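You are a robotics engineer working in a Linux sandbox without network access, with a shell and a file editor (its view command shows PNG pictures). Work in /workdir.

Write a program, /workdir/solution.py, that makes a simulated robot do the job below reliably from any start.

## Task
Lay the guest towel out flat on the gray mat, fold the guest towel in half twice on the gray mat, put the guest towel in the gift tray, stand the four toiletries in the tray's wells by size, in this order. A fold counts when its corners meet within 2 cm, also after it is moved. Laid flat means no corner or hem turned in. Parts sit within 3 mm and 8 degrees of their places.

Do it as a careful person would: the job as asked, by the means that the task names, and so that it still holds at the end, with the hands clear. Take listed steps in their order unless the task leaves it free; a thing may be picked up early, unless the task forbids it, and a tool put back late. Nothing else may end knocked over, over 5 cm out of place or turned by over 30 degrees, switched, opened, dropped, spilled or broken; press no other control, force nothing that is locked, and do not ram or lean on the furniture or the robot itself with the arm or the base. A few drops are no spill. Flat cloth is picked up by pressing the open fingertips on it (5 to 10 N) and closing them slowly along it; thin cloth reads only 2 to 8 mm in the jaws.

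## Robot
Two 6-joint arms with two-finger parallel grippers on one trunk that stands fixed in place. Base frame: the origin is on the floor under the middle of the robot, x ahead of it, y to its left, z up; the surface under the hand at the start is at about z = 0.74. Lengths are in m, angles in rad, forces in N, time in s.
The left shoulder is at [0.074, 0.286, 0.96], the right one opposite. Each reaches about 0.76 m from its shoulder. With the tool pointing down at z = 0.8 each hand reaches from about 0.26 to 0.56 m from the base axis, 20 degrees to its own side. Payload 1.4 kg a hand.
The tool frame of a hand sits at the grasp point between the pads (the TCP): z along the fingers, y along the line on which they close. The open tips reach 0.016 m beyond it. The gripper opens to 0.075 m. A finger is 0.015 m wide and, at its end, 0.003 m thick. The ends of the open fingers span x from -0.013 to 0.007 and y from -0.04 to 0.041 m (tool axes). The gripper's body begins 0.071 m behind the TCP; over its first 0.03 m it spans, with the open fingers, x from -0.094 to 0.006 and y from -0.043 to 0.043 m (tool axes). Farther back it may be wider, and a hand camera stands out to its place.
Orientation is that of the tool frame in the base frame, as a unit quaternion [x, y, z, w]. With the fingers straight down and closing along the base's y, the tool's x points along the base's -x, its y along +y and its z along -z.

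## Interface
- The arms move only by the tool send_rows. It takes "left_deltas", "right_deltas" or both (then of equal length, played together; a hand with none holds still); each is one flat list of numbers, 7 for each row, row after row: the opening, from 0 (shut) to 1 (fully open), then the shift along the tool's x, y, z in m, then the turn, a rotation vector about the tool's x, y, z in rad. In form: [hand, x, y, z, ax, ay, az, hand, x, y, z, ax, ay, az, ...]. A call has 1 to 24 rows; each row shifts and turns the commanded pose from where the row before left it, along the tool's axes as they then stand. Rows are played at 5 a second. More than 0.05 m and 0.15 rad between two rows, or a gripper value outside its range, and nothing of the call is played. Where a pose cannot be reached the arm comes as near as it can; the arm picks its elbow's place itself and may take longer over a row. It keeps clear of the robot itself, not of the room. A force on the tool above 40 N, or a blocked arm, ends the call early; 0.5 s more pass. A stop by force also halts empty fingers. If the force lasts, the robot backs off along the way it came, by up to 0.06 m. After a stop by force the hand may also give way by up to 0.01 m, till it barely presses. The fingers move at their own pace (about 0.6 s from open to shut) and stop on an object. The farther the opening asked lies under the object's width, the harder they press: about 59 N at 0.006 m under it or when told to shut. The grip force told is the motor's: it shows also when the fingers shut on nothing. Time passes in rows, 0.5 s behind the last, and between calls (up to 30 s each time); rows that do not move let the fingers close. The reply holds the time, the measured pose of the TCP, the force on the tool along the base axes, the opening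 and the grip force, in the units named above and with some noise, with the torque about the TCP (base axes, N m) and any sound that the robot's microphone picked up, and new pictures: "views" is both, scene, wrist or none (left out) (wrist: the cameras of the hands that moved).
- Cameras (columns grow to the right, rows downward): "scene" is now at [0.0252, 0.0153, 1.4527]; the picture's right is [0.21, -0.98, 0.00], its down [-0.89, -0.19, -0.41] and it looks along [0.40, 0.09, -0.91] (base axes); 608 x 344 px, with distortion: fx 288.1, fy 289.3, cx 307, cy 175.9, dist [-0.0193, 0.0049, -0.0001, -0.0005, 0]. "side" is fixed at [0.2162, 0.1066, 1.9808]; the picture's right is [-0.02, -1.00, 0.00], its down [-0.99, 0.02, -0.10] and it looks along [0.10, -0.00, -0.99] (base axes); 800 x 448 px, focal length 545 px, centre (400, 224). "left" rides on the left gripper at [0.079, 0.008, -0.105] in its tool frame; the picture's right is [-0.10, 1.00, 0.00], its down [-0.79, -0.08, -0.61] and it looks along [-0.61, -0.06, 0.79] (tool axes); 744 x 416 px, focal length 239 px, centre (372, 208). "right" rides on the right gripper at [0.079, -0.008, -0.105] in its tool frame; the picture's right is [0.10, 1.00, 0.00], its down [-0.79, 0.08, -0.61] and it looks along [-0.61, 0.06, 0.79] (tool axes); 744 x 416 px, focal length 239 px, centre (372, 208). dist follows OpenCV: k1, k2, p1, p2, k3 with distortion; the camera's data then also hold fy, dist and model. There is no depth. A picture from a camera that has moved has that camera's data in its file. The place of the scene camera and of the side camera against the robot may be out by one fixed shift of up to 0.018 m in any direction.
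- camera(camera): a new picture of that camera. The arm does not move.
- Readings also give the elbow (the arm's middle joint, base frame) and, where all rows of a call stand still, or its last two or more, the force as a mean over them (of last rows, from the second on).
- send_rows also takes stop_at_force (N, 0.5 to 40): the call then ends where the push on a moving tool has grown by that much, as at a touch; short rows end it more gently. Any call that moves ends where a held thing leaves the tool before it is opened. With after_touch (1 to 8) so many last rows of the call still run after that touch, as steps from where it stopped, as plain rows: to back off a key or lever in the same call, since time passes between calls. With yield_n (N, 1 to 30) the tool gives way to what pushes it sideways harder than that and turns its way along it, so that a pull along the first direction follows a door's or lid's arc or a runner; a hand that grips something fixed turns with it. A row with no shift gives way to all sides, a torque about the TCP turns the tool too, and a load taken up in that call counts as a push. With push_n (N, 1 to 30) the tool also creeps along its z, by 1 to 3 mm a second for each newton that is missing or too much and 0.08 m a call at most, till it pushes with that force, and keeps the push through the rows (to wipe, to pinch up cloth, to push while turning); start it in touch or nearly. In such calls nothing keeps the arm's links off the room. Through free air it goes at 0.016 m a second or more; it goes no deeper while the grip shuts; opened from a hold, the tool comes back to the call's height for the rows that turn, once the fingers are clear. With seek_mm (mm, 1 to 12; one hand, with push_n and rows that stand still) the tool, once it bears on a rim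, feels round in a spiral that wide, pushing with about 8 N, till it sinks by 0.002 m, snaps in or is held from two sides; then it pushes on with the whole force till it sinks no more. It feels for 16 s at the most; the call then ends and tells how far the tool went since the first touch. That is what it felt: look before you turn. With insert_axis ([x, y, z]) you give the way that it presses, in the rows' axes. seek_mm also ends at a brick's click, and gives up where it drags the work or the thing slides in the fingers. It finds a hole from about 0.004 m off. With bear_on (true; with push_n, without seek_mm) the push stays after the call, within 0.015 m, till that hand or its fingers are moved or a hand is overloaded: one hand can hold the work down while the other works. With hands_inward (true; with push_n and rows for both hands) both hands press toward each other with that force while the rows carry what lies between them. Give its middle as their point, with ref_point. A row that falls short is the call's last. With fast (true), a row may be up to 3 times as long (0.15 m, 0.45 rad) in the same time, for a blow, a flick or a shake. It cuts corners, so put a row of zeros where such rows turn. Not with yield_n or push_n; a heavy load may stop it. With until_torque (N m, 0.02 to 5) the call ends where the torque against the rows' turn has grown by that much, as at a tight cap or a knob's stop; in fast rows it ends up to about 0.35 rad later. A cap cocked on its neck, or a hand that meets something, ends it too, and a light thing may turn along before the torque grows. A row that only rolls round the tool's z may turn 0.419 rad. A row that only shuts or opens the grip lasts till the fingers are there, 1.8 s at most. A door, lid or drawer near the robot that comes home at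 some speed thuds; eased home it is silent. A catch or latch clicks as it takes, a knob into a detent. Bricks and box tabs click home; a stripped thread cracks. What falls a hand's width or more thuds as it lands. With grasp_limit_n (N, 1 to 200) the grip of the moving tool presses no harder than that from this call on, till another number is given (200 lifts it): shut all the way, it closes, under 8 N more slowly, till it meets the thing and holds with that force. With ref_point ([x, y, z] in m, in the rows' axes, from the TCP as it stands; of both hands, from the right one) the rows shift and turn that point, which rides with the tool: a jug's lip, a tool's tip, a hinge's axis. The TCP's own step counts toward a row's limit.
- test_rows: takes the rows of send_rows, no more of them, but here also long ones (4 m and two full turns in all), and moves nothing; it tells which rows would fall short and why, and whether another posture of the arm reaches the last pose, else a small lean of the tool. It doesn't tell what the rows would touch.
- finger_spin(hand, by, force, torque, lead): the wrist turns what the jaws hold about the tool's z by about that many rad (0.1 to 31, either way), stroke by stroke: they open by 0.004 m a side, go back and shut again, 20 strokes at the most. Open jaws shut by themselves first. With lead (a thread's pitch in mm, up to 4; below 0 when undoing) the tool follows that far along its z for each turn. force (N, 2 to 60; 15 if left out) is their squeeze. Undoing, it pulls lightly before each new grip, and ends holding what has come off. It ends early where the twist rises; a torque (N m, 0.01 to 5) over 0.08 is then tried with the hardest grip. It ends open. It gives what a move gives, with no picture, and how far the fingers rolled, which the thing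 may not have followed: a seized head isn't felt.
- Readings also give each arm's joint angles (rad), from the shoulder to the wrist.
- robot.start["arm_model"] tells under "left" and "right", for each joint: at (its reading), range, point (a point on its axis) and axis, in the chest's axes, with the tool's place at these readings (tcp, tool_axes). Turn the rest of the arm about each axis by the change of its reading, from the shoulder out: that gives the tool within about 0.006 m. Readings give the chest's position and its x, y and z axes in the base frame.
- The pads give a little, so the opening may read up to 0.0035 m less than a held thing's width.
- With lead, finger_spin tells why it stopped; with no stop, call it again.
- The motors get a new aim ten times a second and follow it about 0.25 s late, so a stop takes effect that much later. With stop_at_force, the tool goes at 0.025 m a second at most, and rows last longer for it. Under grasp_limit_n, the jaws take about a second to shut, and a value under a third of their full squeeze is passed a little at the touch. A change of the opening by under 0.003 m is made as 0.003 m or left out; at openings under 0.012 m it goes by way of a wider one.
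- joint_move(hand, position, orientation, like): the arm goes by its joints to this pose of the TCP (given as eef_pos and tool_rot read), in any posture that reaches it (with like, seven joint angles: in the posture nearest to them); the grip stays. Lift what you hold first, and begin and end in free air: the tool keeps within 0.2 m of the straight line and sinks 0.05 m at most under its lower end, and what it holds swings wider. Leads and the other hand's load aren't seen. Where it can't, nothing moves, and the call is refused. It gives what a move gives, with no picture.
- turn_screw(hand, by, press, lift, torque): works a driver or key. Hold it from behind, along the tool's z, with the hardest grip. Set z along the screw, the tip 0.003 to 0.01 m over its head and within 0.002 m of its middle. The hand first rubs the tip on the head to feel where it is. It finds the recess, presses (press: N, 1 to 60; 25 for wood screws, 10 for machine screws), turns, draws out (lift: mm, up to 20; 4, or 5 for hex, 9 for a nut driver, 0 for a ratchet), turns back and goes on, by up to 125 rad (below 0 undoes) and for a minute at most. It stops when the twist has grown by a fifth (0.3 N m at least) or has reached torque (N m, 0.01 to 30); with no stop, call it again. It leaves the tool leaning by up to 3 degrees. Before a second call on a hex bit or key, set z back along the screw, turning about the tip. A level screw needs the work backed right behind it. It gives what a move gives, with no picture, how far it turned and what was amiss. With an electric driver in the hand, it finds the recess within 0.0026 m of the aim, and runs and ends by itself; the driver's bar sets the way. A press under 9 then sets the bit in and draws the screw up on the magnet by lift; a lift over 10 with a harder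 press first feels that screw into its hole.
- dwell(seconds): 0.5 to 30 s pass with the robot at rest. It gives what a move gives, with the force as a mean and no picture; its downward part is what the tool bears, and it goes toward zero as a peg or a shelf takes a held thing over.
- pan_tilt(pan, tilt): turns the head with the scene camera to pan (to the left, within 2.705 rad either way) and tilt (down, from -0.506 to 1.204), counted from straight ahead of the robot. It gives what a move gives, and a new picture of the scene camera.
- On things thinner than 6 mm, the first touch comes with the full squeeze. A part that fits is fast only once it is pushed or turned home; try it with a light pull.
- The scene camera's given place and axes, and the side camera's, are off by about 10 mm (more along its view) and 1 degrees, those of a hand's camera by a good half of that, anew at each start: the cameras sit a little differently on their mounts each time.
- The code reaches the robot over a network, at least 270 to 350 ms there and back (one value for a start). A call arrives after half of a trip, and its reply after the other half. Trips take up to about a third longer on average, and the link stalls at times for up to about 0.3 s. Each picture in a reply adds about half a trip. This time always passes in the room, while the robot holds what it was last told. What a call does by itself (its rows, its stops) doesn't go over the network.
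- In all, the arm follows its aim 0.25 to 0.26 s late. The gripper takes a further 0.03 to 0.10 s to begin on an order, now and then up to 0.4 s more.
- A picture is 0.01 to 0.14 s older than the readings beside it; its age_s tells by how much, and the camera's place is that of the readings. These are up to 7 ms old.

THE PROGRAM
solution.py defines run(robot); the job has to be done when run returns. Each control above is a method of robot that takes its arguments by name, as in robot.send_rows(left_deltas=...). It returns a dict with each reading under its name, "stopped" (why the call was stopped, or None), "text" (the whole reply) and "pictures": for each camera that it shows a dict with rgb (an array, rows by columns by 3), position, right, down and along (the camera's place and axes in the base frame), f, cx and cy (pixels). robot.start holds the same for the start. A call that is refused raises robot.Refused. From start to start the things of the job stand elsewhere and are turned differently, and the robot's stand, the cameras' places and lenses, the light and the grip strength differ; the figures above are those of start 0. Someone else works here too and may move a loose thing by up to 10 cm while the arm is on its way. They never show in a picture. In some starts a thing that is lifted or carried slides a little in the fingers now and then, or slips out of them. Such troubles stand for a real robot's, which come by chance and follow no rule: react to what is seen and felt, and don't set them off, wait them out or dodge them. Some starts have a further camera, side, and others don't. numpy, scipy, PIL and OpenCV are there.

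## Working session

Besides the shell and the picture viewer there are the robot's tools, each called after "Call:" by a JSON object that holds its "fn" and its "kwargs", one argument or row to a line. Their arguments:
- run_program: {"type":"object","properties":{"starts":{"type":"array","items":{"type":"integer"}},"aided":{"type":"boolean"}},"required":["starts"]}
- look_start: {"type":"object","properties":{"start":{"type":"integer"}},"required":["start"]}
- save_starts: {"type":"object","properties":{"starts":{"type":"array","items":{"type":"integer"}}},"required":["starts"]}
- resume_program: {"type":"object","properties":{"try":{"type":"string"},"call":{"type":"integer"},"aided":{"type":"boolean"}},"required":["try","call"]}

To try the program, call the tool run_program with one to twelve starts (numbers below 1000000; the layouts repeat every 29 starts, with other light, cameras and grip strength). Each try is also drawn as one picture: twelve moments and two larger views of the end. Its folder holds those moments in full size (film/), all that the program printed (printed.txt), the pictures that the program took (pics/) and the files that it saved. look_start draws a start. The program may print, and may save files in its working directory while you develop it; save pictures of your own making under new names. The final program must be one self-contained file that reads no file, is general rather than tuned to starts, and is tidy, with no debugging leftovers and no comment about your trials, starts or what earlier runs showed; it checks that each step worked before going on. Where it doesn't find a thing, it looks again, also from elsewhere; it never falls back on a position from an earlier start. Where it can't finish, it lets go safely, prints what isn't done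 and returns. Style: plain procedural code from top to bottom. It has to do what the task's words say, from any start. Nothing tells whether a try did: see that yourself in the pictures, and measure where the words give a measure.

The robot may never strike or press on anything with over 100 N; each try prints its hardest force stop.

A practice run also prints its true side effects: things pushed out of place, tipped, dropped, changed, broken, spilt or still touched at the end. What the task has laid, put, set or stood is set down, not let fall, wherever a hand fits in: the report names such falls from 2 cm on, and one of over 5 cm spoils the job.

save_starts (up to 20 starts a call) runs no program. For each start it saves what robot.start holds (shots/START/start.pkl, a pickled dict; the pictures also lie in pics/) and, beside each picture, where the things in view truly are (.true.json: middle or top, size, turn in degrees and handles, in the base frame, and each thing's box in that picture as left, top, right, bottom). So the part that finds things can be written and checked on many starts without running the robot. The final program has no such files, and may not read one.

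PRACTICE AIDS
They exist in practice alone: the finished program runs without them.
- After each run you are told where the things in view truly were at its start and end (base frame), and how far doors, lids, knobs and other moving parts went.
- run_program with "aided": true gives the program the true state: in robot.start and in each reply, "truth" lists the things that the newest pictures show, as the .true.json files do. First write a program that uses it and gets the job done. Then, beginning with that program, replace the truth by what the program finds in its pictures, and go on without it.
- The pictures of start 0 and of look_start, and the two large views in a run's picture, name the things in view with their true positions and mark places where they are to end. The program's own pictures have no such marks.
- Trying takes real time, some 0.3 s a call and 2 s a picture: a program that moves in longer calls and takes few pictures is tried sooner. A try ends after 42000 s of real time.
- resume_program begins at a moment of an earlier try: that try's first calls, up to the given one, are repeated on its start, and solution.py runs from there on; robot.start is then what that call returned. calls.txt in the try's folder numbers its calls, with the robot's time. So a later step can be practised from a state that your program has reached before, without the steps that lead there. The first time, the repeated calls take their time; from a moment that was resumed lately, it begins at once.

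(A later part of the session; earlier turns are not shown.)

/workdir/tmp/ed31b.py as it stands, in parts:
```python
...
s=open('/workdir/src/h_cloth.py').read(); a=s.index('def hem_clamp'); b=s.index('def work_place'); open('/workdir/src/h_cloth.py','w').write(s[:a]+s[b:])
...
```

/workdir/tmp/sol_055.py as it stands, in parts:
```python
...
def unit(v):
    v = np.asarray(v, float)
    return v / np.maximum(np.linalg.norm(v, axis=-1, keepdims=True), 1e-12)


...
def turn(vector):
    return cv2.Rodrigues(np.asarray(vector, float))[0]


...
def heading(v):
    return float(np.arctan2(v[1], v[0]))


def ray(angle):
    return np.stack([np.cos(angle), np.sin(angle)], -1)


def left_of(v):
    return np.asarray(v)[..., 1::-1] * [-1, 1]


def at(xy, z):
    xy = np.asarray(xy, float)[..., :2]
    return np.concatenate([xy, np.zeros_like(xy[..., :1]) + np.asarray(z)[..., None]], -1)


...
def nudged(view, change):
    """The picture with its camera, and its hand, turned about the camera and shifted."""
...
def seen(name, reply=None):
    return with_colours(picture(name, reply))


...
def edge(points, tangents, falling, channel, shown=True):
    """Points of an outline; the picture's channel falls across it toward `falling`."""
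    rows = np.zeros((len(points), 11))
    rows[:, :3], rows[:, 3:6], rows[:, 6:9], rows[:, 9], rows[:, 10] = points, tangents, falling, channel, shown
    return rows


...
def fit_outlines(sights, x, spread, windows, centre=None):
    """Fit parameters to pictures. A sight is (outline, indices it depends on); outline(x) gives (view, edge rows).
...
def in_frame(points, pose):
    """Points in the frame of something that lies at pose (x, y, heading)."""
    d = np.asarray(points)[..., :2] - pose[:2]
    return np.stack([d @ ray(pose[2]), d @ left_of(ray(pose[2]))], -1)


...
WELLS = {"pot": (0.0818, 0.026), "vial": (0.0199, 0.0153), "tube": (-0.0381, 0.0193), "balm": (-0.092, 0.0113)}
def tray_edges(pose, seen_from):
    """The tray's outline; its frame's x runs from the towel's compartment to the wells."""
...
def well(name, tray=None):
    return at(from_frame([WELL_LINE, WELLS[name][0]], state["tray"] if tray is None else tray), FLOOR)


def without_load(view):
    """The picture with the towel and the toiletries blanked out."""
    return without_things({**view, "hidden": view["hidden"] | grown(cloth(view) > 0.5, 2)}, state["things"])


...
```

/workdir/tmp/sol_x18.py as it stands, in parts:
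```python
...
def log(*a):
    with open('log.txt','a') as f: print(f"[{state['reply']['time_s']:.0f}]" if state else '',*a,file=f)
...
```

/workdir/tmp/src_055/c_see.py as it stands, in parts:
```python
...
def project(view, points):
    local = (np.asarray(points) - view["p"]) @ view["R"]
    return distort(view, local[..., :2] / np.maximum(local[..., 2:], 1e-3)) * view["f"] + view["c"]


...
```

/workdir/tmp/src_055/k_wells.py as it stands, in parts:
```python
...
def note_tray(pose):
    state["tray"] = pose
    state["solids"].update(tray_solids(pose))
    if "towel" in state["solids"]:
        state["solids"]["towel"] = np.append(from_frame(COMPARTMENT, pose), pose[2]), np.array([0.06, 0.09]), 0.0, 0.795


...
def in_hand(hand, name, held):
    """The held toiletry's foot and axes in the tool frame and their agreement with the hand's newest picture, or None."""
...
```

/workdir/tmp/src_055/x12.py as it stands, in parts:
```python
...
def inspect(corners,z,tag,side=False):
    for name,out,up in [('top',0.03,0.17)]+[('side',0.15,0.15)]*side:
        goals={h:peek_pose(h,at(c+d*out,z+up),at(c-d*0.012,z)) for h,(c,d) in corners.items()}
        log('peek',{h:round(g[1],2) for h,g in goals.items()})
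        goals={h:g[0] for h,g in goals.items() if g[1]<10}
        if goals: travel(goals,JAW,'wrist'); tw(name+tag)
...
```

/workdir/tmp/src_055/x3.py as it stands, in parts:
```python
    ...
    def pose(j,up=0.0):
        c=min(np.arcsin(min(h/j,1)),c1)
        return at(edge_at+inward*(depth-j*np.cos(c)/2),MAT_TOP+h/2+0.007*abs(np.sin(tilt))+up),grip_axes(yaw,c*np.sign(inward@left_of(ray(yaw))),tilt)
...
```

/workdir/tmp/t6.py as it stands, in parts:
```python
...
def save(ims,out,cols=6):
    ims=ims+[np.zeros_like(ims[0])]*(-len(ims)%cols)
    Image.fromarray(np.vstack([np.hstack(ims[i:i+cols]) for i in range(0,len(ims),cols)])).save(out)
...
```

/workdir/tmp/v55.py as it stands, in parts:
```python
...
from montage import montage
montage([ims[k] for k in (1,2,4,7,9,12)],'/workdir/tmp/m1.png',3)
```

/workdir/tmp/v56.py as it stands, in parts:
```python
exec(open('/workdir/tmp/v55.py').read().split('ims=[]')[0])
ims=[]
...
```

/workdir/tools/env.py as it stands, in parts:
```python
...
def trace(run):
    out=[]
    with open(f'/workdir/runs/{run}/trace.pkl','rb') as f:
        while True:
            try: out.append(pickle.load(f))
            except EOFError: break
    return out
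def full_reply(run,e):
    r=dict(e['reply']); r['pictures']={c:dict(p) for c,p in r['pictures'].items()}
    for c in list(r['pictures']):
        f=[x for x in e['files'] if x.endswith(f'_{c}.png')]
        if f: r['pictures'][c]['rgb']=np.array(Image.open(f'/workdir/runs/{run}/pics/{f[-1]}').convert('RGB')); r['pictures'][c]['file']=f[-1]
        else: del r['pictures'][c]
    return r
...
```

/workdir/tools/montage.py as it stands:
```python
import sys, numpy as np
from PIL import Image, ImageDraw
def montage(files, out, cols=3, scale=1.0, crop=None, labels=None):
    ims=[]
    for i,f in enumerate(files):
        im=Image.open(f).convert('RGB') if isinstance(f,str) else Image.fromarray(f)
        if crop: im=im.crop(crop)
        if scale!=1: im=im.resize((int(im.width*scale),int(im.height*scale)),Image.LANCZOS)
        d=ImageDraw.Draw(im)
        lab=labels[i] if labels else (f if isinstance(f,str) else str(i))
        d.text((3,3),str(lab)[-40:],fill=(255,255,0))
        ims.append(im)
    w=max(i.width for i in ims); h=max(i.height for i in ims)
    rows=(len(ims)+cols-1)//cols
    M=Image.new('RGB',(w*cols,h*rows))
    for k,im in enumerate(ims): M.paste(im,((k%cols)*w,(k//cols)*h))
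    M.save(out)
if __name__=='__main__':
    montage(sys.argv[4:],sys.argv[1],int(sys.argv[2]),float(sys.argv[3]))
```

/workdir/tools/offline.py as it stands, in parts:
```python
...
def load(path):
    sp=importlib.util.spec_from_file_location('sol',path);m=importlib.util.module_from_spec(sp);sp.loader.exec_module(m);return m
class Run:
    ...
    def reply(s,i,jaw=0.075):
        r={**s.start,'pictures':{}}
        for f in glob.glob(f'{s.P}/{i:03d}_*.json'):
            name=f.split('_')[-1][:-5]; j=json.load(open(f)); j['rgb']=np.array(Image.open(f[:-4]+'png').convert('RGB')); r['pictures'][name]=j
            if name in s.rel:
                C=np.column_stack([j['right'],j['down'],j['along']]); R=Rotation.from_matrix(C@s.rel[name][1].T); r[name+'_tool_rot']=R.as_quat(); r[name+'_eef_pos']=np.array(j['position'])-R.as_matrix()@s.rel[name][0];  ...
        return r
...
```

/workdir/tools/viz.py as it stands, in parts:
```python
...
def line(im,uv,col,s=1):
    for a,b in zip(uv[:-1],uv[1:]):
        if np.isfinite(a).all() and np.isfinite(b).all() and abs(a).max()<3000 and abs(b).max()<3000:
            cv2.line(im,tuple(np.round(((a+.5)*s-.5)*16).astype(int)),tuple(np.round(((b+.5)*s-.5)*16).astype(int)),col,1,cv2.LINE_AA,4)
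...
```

```bash
cd /workdir && cat > tmp/wds.py <<'E'
# dataset of well views
import sys,re,glob; sys.path.insert(0,'/workdir/tools')
from offline import *
import env
NAMES={'pot':'hand cream pot','tube':'bath salts tube','vial':'rose oil vial','balm':'balm stick'}
D=[]
for f in sorted(glob.glob('/workdir/runs/0[23]*/log.txt')):
    L=open(f).read().split('\n')
    if not any(re.match(r'\[\d+\] well .*TRUE',l) for l in L): continue
    run=f.split('/')[-2]; tr={e['n']:e for e in env.trace(run)}; seq=None; n=0; name=None; tray=False
    for l in L:
        q=re.match(r'  #(\d+) ',l)
        if q: n=int(q[1]); tray=False; continue
        q=re.match(r'\[\d+\] held (\w+)',l)
        if q: name=q[1]
        if re.match(r'\[\d+\] tray \[',l): tray=True
        if re.match(r'\[\d+\] gripped',l): seq=dict(run=run,views=[]); D.append(seq)
        q=re.match(r'\[\d+\] well \[(.*?)\] (\S+) TRUE \[(.*?)\] z (\S+) tilt (\S+)',l)
        if q and tray and seq is not None and n+1 in tr:
            e=tr[n]; seq['name']=name; seq['hand']=list(e['reply']['pictures'])[0]
            seq['views'].append(dict(e={k:e[k] for k in('reply','files','st','n')},held=tr[n+1]['st']['things'][name],true=np.array([*q[3].split(),1000*(float(q[4])-.755)],float),tilt=float(q[5])))
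D=[s for s in D if s['views']]
pickle.dump(D,open('/workdir/tmp/wds.pkl','wb')); print(len(D),sum(len(s['views']) for s in D))
E
python tmp/wds.py
cat > tmp/wev.py <<'E'
import sys,copy; sys.path.insert(0,'/workdir/tools')
from offline import *
import env,cv2
cv2.setNumThreads(1)
from multiprocessing import Pool
m=load('/workdir/tmp/sol_055.py'); S=m.state
exec(open('/workdir/tmp/wvar.py').read())
D=pickle.load(open('/workdir/tmp/wds.pkl','rb'))
def one(k):
    seq=D[k]; name,hand=seq['name'],seq['hand']; out={v:[] for v in VAR}; mem={v:{} for v in VAR}
    for j,w in enumerate(seq['views']):
        S.clear(); S.update(copy.deepcopy(w['e']['st'])); S['reply']=env.full_reply(seq['run'],w['e']); S['things'][name]=w['held']
        view=m.without_load(m.seen(hand)); d=m.unit((w['held'][0]-view['p'])[:2])
        for v in VAR:
            mem[v].setdefault('tray',S['tray'])
            b=VAR[v](view,name,mem[v])
            err=np.full(3,np.nan) if b is None else (w['held'][0]-b)*1000-w['true']
            out[v].append((k,j,w['true'][2],err[:2]@d,err[:2]@m.left_of(d),err[2],w['tilt']))
    return out
if __name__=='__main__':
    VAR={k:VAR[k] for k in sys.argv[1:]}
    with Pool(2) as p: R=p.map(one,range(len(D)),4)
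    for v in VAR:
        A=np.array(sum([r[v] for r in R],[])); np.save(f'/workdir/tmp/wev_{v}.npy',A)
        for lab,sel in (('high',A[:,2]>30),('low',A[:,2]<=30)):
            B=A[sel]; ok=~np.isnan(B[:,3]); B=B[ok]; r=np.hypot(B[:,3],B[:,4])
            print(v,lab,len(B),'lost',(~ok).sum(),'mean',B[:,3:6].mean(0).round(2),'sd',B[:,3:6].std(0).round(2),'r50/90/98/max',np.percentile(r,[50,90,98,100]).round(1))
E
cat > tmp/wvar.py <<'E'
def near_rims(pose,eye,grow,channel,span=1.2,count=14):
    local=m.in_frame(eye,pose); rows=[]
    for along,radius in m.WELLS.values():
        centre=np.array([m.WELL_LINE,along]); n=m.at(m.ray(m.heading(local-centre)+np.linspace(-span,span,count)),0.0)
        rows.append(m.edge(m.at(centre,m.STRIP_TOP)+n*(radius+grow),m.at(m.left_of(n),0.0),-n,channel))
    rows=np.vstack(rows); rows[:,:9]=(rows[:,:9].reshape(-1,3)@m.turn(m.UP*pose[2]).T).reshape(-1,9); rows[:,:2]+=pose[:2]
    return rows
def make(near=None,carry=None,xy=0.015):
    def f(view,name,mem):
        def sight(x):
            rows=m.tray_edges(x[:3],view['p'])
            if near: rows=np.vstack([rows,near_rims(x[:3],view['p'],*near)])
            return m.nudged(view,np.array([x[4],x[5],0,0,0,-x[3]])),rows
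        again=carry and 'x' in mem
        x,counts=m.fit_outlines([(sight,range(6))],np.append(mem['tray'],mem['x'] if again else [0,0,0]),[xy,xy,0.05,*(carry if again else (0.005,0.012,0.012))],(16,11,8,5,3,2))
        if counts[0,1]<=max(0.6*counts[0,0],30): return None
        mem['tray'],mem['x']=x[:3],x[3:]; fitted=sight(x)[0]
        return view['p']+view['R']@fitted['R'].T@(m.well(name,x[:3])-fitted['p'])
    return f
VAR=dict(old=make(),carry=make(None,(0.001,0.003,0.003)),near=make((0.0005,0)),both=make((0.0005,0),(0.001,0.003,0.003)))
E
time OMP_NUM_THREADS=1 OPENBLAS_NUM_THREADS=1 python tmp/wev.py old carry near both
```

```text
116 416multiprocessing.pool.RemoteTraceback: 
"""
Traceback (most recent call last):
  File "/workdir/tmp/wev.py", line 12, in one
    S.clear(); S.update(copy.deepcopy(w['e']['st'])); S['reply']=env.full_reply(seq['run'],w['e']); S['things'][name]=w['held']
                                                                 ~~~~~~~~~~~~~~^^^^^^^^^^^^^^^^^^^
  File "/workdir/tools/env.py", line 19, in full_reply
    if f: r['pictures'][c]['rgb']=np.array(Image.open(f'/workdir/runs/{run}/pics/{f[-1]}').convert('RGB')); r['pictures'][c]['file']=f[-1]
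                                           ~~~~~~~~~~^^^^^^^^^^^^^^^^^^^^^^^^^^^^^^^^^^^^^
FileNotFoundError: [Errno 2] No such file or directory: '/workdir/runs/023_start102/pics/020_right.png'
"""

The above exception was the direct cause of the following exception:

Traceback (most recent call last):
  File "/workdir/tmp/wev.py", line 22, in <module>
    with Pool(2) as p: R=p.map(one,range(len(D)),4)
                         ~~~~~^^^^^^^^^^^^^^^^^^^^^
FileNotFoundError: [Errno 2] No such file or directory: '/workdir/runs/023_start102/pics/020_right.png'

real	0m22.260s
user	0m41.527s
sys	0m0.404s
```

```bash
cd /workdir && sed -i "s|^D=\[s for s in D if s\['views'\]\]|D=[s for s in D if s['views'] and all(os.path.exists(f\"/workdir/runs/{s['run']}/pics/{x}\") for w in s['views'] for x in w['e']['files'])]|" tmp/wds.py && python tmp/wds.py && time OMP_NUM_THREADS=1 OPENBLAS_NUM_THREADS=1 python tmp/wev.py old carry near both
```

```text
58 188
old high 58 lost 0 mean [ 0.85 -0.39 -1.27] sd [1.07 0.76 1.08] r50/90/98/max [1.2 2.5 3.4 4.7]
old low 130 lost 0 mean [ 0.15 -0.18 -0.92] sd [0.86 0.67 1.22] r50/90/98/max [0.8 1.8 2.6 3. ]
carry high 58 lost 0 mean [ 0.85 -0.39 -1.27] sd [1.07 0.76 1.08] r50/90/98/max [1.2 2.5 3.4 4.7]
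carry low 130 lost 0 mean [ 0.19 -0.2  -0.9 ] sd [0.79 0.66 1.27] r50/90/98/max [0.8 1.7 2.1 2.7]
near high 58 lost 0 mean [ 0.88 -0.39 -1.15] sd [1.02 0.72 1.07] r50/90/98/max [1.2 2.2 3.4 4.7]
near low 130 lost 0 mean [ 0.19 -0.14 -1.02] sd [0.81 0.63 1.24] r50/90/98/max [0.8 1.7 2.3 2.5]
both high 58 lost 0 mean [ 0.88 -0.39 -1.15] sd [1.02 0.72 1.07] r50/90/98/max [1.2 2.2 3.4 4.7]
both low 130 lost 0 mean [ 0.14 -0.17 -0.83] sd [0.8  0.64 1.3 ] r50/90/98/max [0.8 1.6 2.2 2.6]
real	0m23.000s
user	0m43.429s
sys	0m0.400s
```

```bash
cd /workdir && cat > tmp/v57.py <<'E'
exec(open('/workdir/tmp/v55.py').read().split('ims=[]')[0])
exec(open('/workdir/tmp/wvar.py').read())
from montage import montage
ims=[]; labs=[]; held0=held; tray0=S['tray']
ids=sorted(int(os.path.basename(f)[:3]) for f in glob.glob(r.P+'/???_right.png'))
for lo,hi in ((571,578),(611,618),(651,658),(688,693),(733,738)):
    mem={v:{'tray':tray0} for v in sys.argv[1:]}; held=(held0[0],held0[1],0.0)
    for i in [i for i in ids if lo<=i<=hi]:
        S['reply']=r.reply(i,0.028); h=m.in_hand('right','vial',held)
        if h is None: print(i,'no'); continue
        held=h; m.note_tray(tray0); v=m.without_load(m.seen('right')); foot=S['things']['vial'][0]; d=m.unit((foot-v['p'])[:2]); line=[]
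        im=cv2.resize(v['rgb'],None,fx=4,fy=4,interpolation=cv2.INTER_CUBIC)
        for k,col in zip(mem,((0,255,255),(0,255,0),(255,255,0),(255,0,255))):
            b=VAR[k](v,'vial',mem[k])
            if b is None: line.append(k+' none'); continue
            o=(foot-b)*1000; line.append('%s %+.1f %+.1f %.1f'%(k,o[:2]@d,o[:2]@m.left_of(d),o[2]))
            for q in m.project(v,b+m.at(m.ray(np.arange(40)*np.pi/20)*0.0158,m.STRIP_TOP-m.FLOOR)): cv2.circle(im,tuple(int(x) for x in (q+.5)*4),1,col,-1)
        print(i,' | '.join(line)); ims.append(im[330:730,1290:1690]); labs.append(str(i))
montage(ims[:20],'/workdir/tmp/m1.png',5,labels=labs)
E
python tmp/v57.py old carry near both | tail -32
```

```text
       [-0.0092,  0.0052,  0.9999]]))
prior [0.0111 0.     0.044 ] [-0.2042 -0.     -0.9789]
571 old -4.5 +1.3 54.2 | carry -4.5 +1.3 54.2 | near -3.6 +1.6 53.5 | both -3.6 +1.6 53.5
572 old +9.8 +0.1 17.2 | carry +4.4 -0.1 20.7 | near +4.3 -0.9 20.5 | both +4.4 -1.0 20.2
573 old +0.2 +1.9 15.5 | carry -7.5 +1.7 20.1 | near -5.6 +1.2 19.0 | both -6.0 +2.0 19.1
574 old -0.0 +1.4 19.6 | carry -7.8 +1.1 24.4 | near -6.6 +0.8 23.7 | both -6.8 +1.2 23.6
576 old -0.5 -0.1 17.6 | carry -8.3 -0.2 22.4 | near -7.2 -0.8 21.6 | both -7.4 -0.4 21.6
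577 old -2.2 +1.7 19.1 | carry -10.2 +1.3 24.0 | near -9.0 +1.6 23.1 | both -9.0 +1.6 23.1
578 old -2.0 +0.1 18.6 | carry -10.3 -0.2 23.7 | near -8.5 -0.6 22.5 | both -8.6 -0.4 22.4
611 old -2.0 +4.9 59.1 | carry -2.0 +4.9 59.1 | near -0.8 +5.0 57.7 | both -0.8 +5.0 57.7
612 old +5.2 +2.3 13.9 | carry -1.5 +1.9 17.7 | near +0.6 +1.5 16.4 | both +0.2 +2.1 16.3
613 old +0.0 -1.3 16.6 | carry -8.4 -1.9 21.4 | near -5.4 -2.5 19.7 | both -6.1 -1.1 19.8
615 old +1.8 +0.4 19.0 | carry -5.7 +0.0 23.5 | near -3.8 -0.6 22.1 | both -4.0 -0.2 22.0
616 old -4.9 -0.5 16.0 | carry -13.5 -1.2 20.9 | near -11.3 -1.3 19.6 | both -11.5 -0.8 19.3
617 old -1.1 +2.4 21.6 | carry -9.0 +2.2 26.3 | near -8.1 +2.4 25.7 | both -7.8 +2.0 25.1
618 old -1.7 -0.2 17.6 | carry -9.7 -0.2 22.3 | near -8.2 -0.8 21.4 | both -8.5 -0.2 21.1
651 old +0.5 +5.0 58.8 | carry +0.5 +5.0 58.8 | near +1.0 +5.0 58.4 | both +1.0 +5.0 58.4
652 old +2.6 +3.4 14.8 | carry -4.1 +3.0 18.8 | near -2.1 +2.8 17.5 | both -2.4 +3.2 17.6
653 old +0.8 -0.3 15.3 | carry -7.6 -0.6 20.4 | near -5.0 -0.8 18.9 | both -5.3 -0.4 18.9
655 old +1.7 -1.5 16.8 | carry -6.7 -2.1 21.9 | near -4.3 -2.4 20.5 | both -4.4 -2.2 20.4
656 old -3.1 +0.4 16.6 | carry -11.6 -0.4 21.5 | near -8.9 -0.2 20.0 | both -9.4 +0.6 20.2
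658 old -2.1 +0.2 17.7 | carry -10.6 -0.4 22.7 | near -9.0 +0.3 21.6 | both -9.1 +0.3 21.7
688 old -2.6 +3.8 58.6 | carry -2.6 +3.8 58.6 | near -1.7 +4.0 57.8 | both -1.7 +4.0 57.8
689 old +6.1 +3.0 14.3 | carry +0.4 +2.6 17.8 | near -0.1 +2.3 18.2 | both +0.1 +2.4 17.7
690 old -1.1 +0.2 17.4 | carry -9.0 -0.2 22.3 | near -7.2 -0.5 21.2 | both -7.7 +0.1 21.4
692 old -0.2 +0.3 18.2 | carry -7.4 -0.2 22.7 | near -7.0 -0.4 22.4 | both -7.0 -0.3 22.3
693 old -2.1 +1.7 17.9 | carry -9.3 +1.4 22.4 | near -8.9 +1.1 22.0 | both -9.1 +1.4 22.0
733 old -0.9 +4.9 57.9 | carry -0.9 +4.9 57.9 | near -0.3 +5.0 57.3 | both -0.3 +5.0 57.3
734 old +4.8 +2.9 14.6 | carry -1.5 +2.5 18.2 | near +1.0 +1.7 16.5 | both +0.3 +2.9 17.1
735 old -2.8 -1.8 13.7 | carry -11.3 -2.5 18.5 | near -7.7 -2.7 16.6 | both -8.3 -1.6 16.7
736 old +0.8 +1.1 20.5 | carry -7.0 +0.4 25.2 | near -4.8 +0.1 23.7 | both -5.1 +0.6 23.9
738 old +0.2 +0.0 18.5 | carry -6.5 -0.4 22.5 | near -4.6 -0.9 21.4 | both -4.8 -0.7 21.2
```

View /workdir/tmp/m1.png

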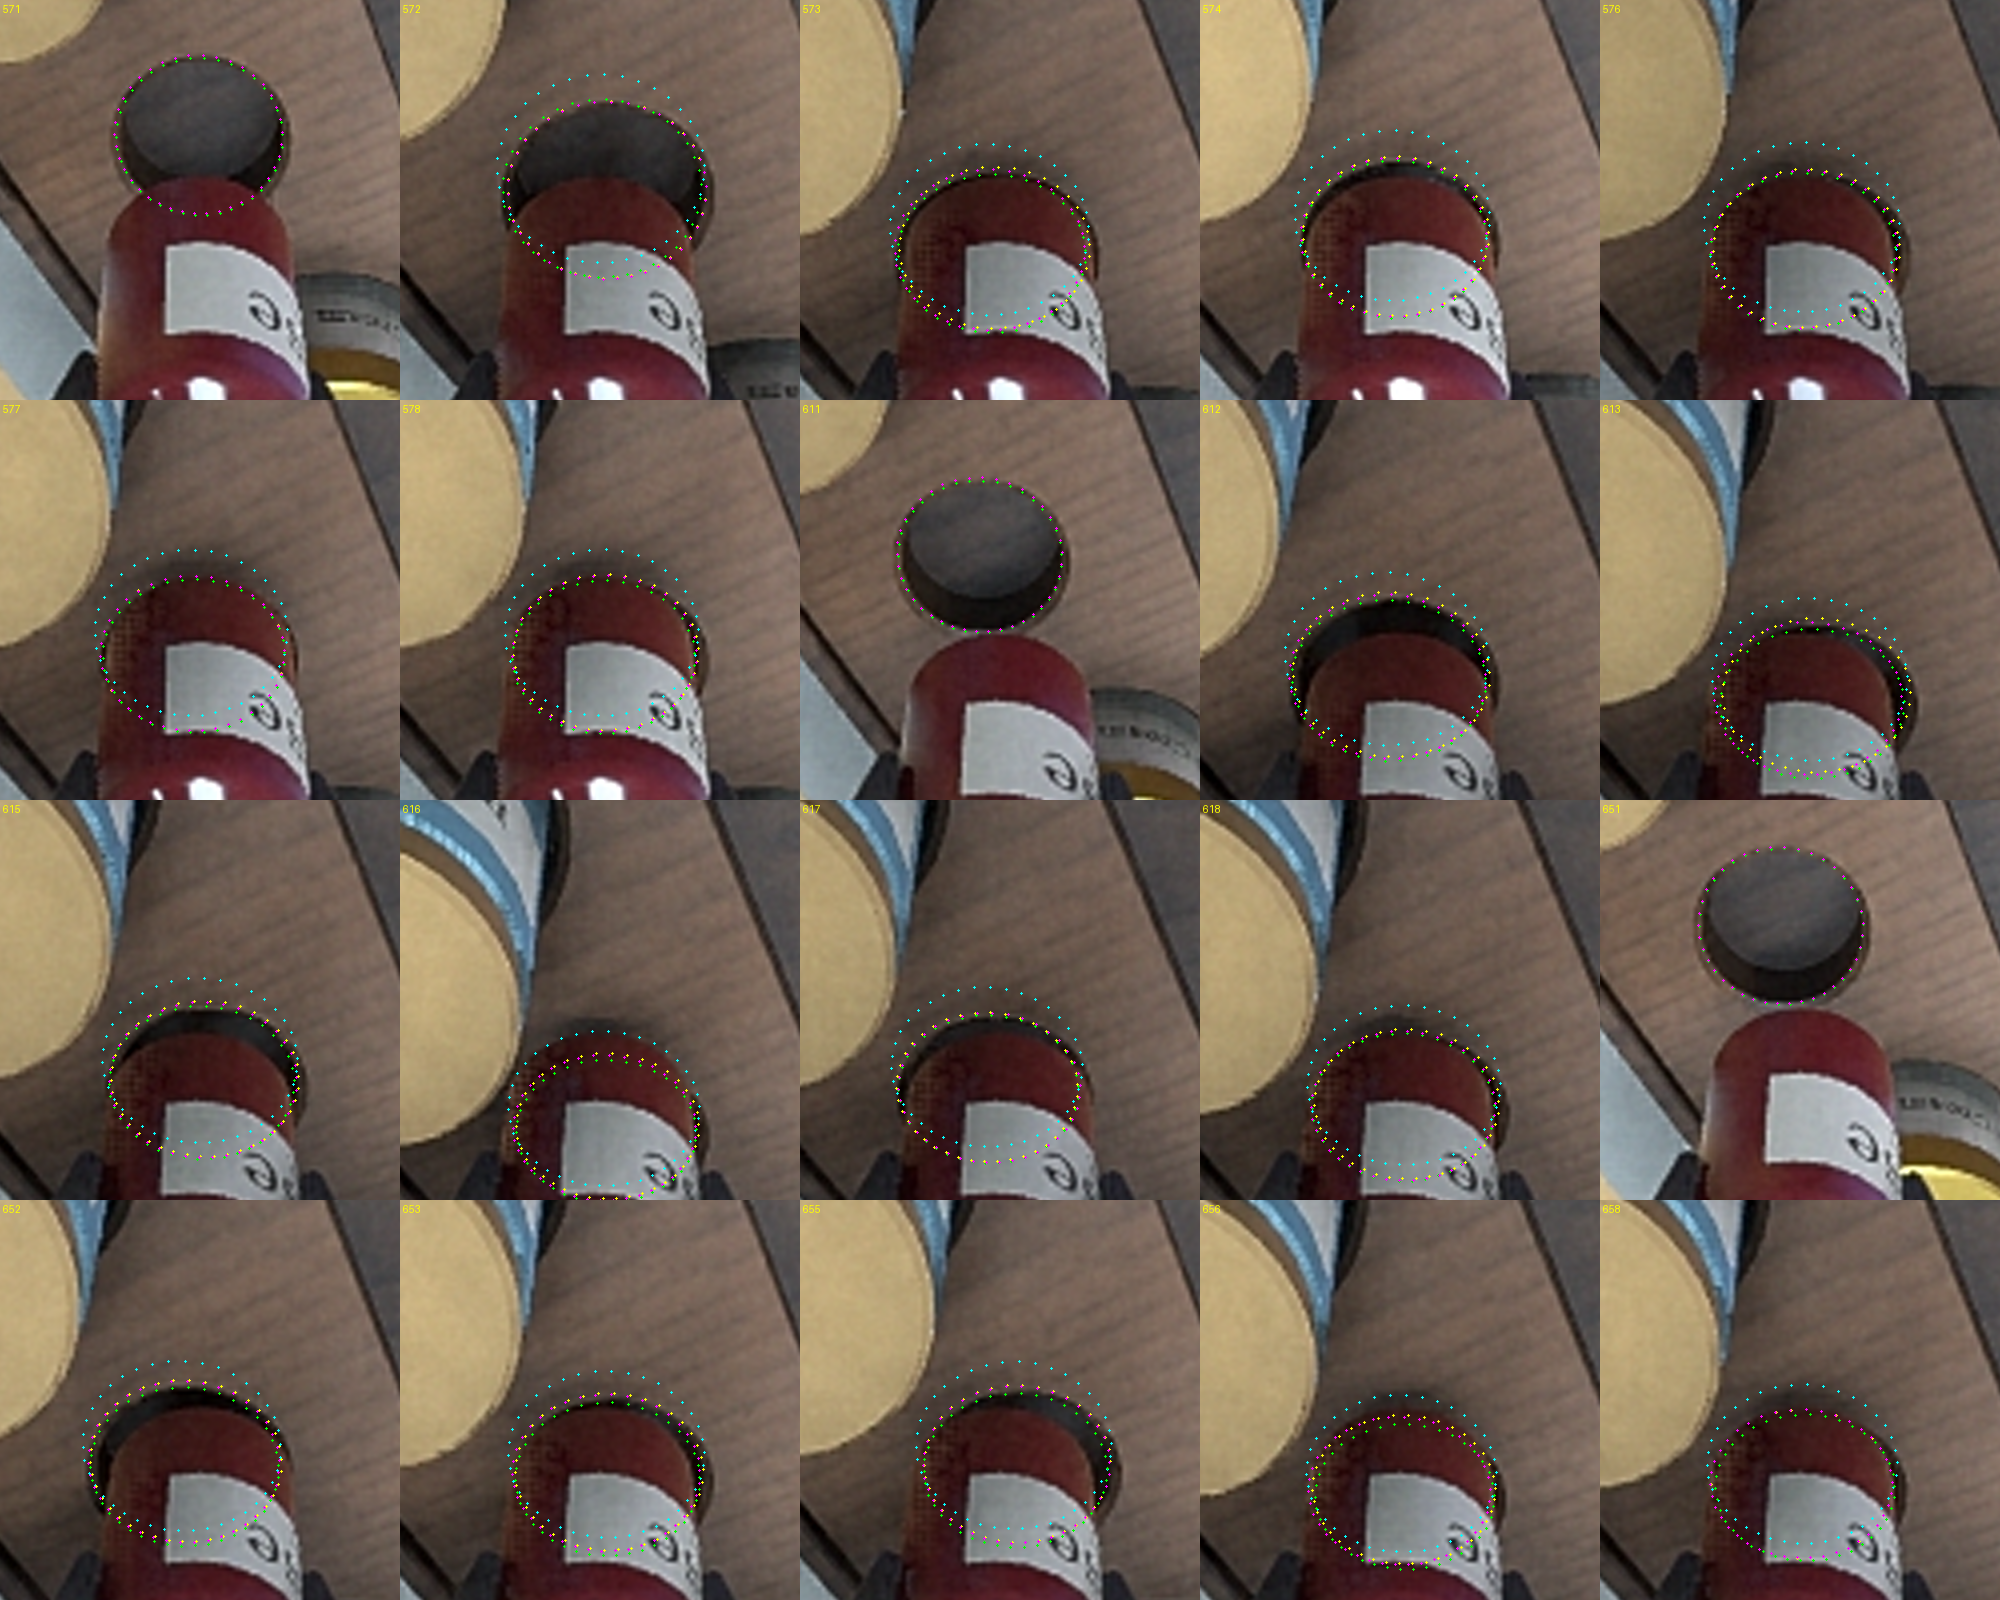

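```bash
cd /workdir && python - <<'E'
import sys; sys.path.insert(0,'tools')
from sub import sub
import inspect; print(inspect.getsource(sub))
E
grep -n "tray_edges" src/[a-l]_*.py
```

```text
def sub(f,a,b):
    s=open(f).read(); assert s.count(a)==1,(f,a,s.count(a)); open(f,'w').write(s.replace(a,b))

src/d_survey.py:96:                found.append((lambda x, posed=posed, eye=posed(x)["p"]: (posed(x), tray_edges(x[35:38], eye)[::2]), used))
src/e_tray.py:12:def tray_edges(pose, seen_from):
src/e_tray.py:53:    pose, counts = fit_outlines([(lambda x: (view, tray_edges(x, view["p"])), range(3))], pose, spread, windows)
src/k_wells.py:237:        return nudged(view, np.array([x[4], x[5], 0, 0, 0, -x[3]])), tray_edges(x[:3], view["p"])
```

```bash
cd /workdir && P=runs/055_start10156/pics; python - <<'E'
import sys; sys.path.insert(0,'tools')
from montage import montage
from PIL import Image
import numpy as np
P='runs/055_start10156/pics/'
a=[np.array(Image.open(P+f).convert('RGB').crop(c).resize((900,600),Image.LANCZOS)) for f,c in (('347_left.png',(340,0,744,270)),('351_left.png',(72,0,672,400)),('360_scene.png',(200,60,500,260)),('368_left.png',(150,60,540,320)))]
montage(a,'tmp/m1.png',2)
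E
```

```text
(no output)
```

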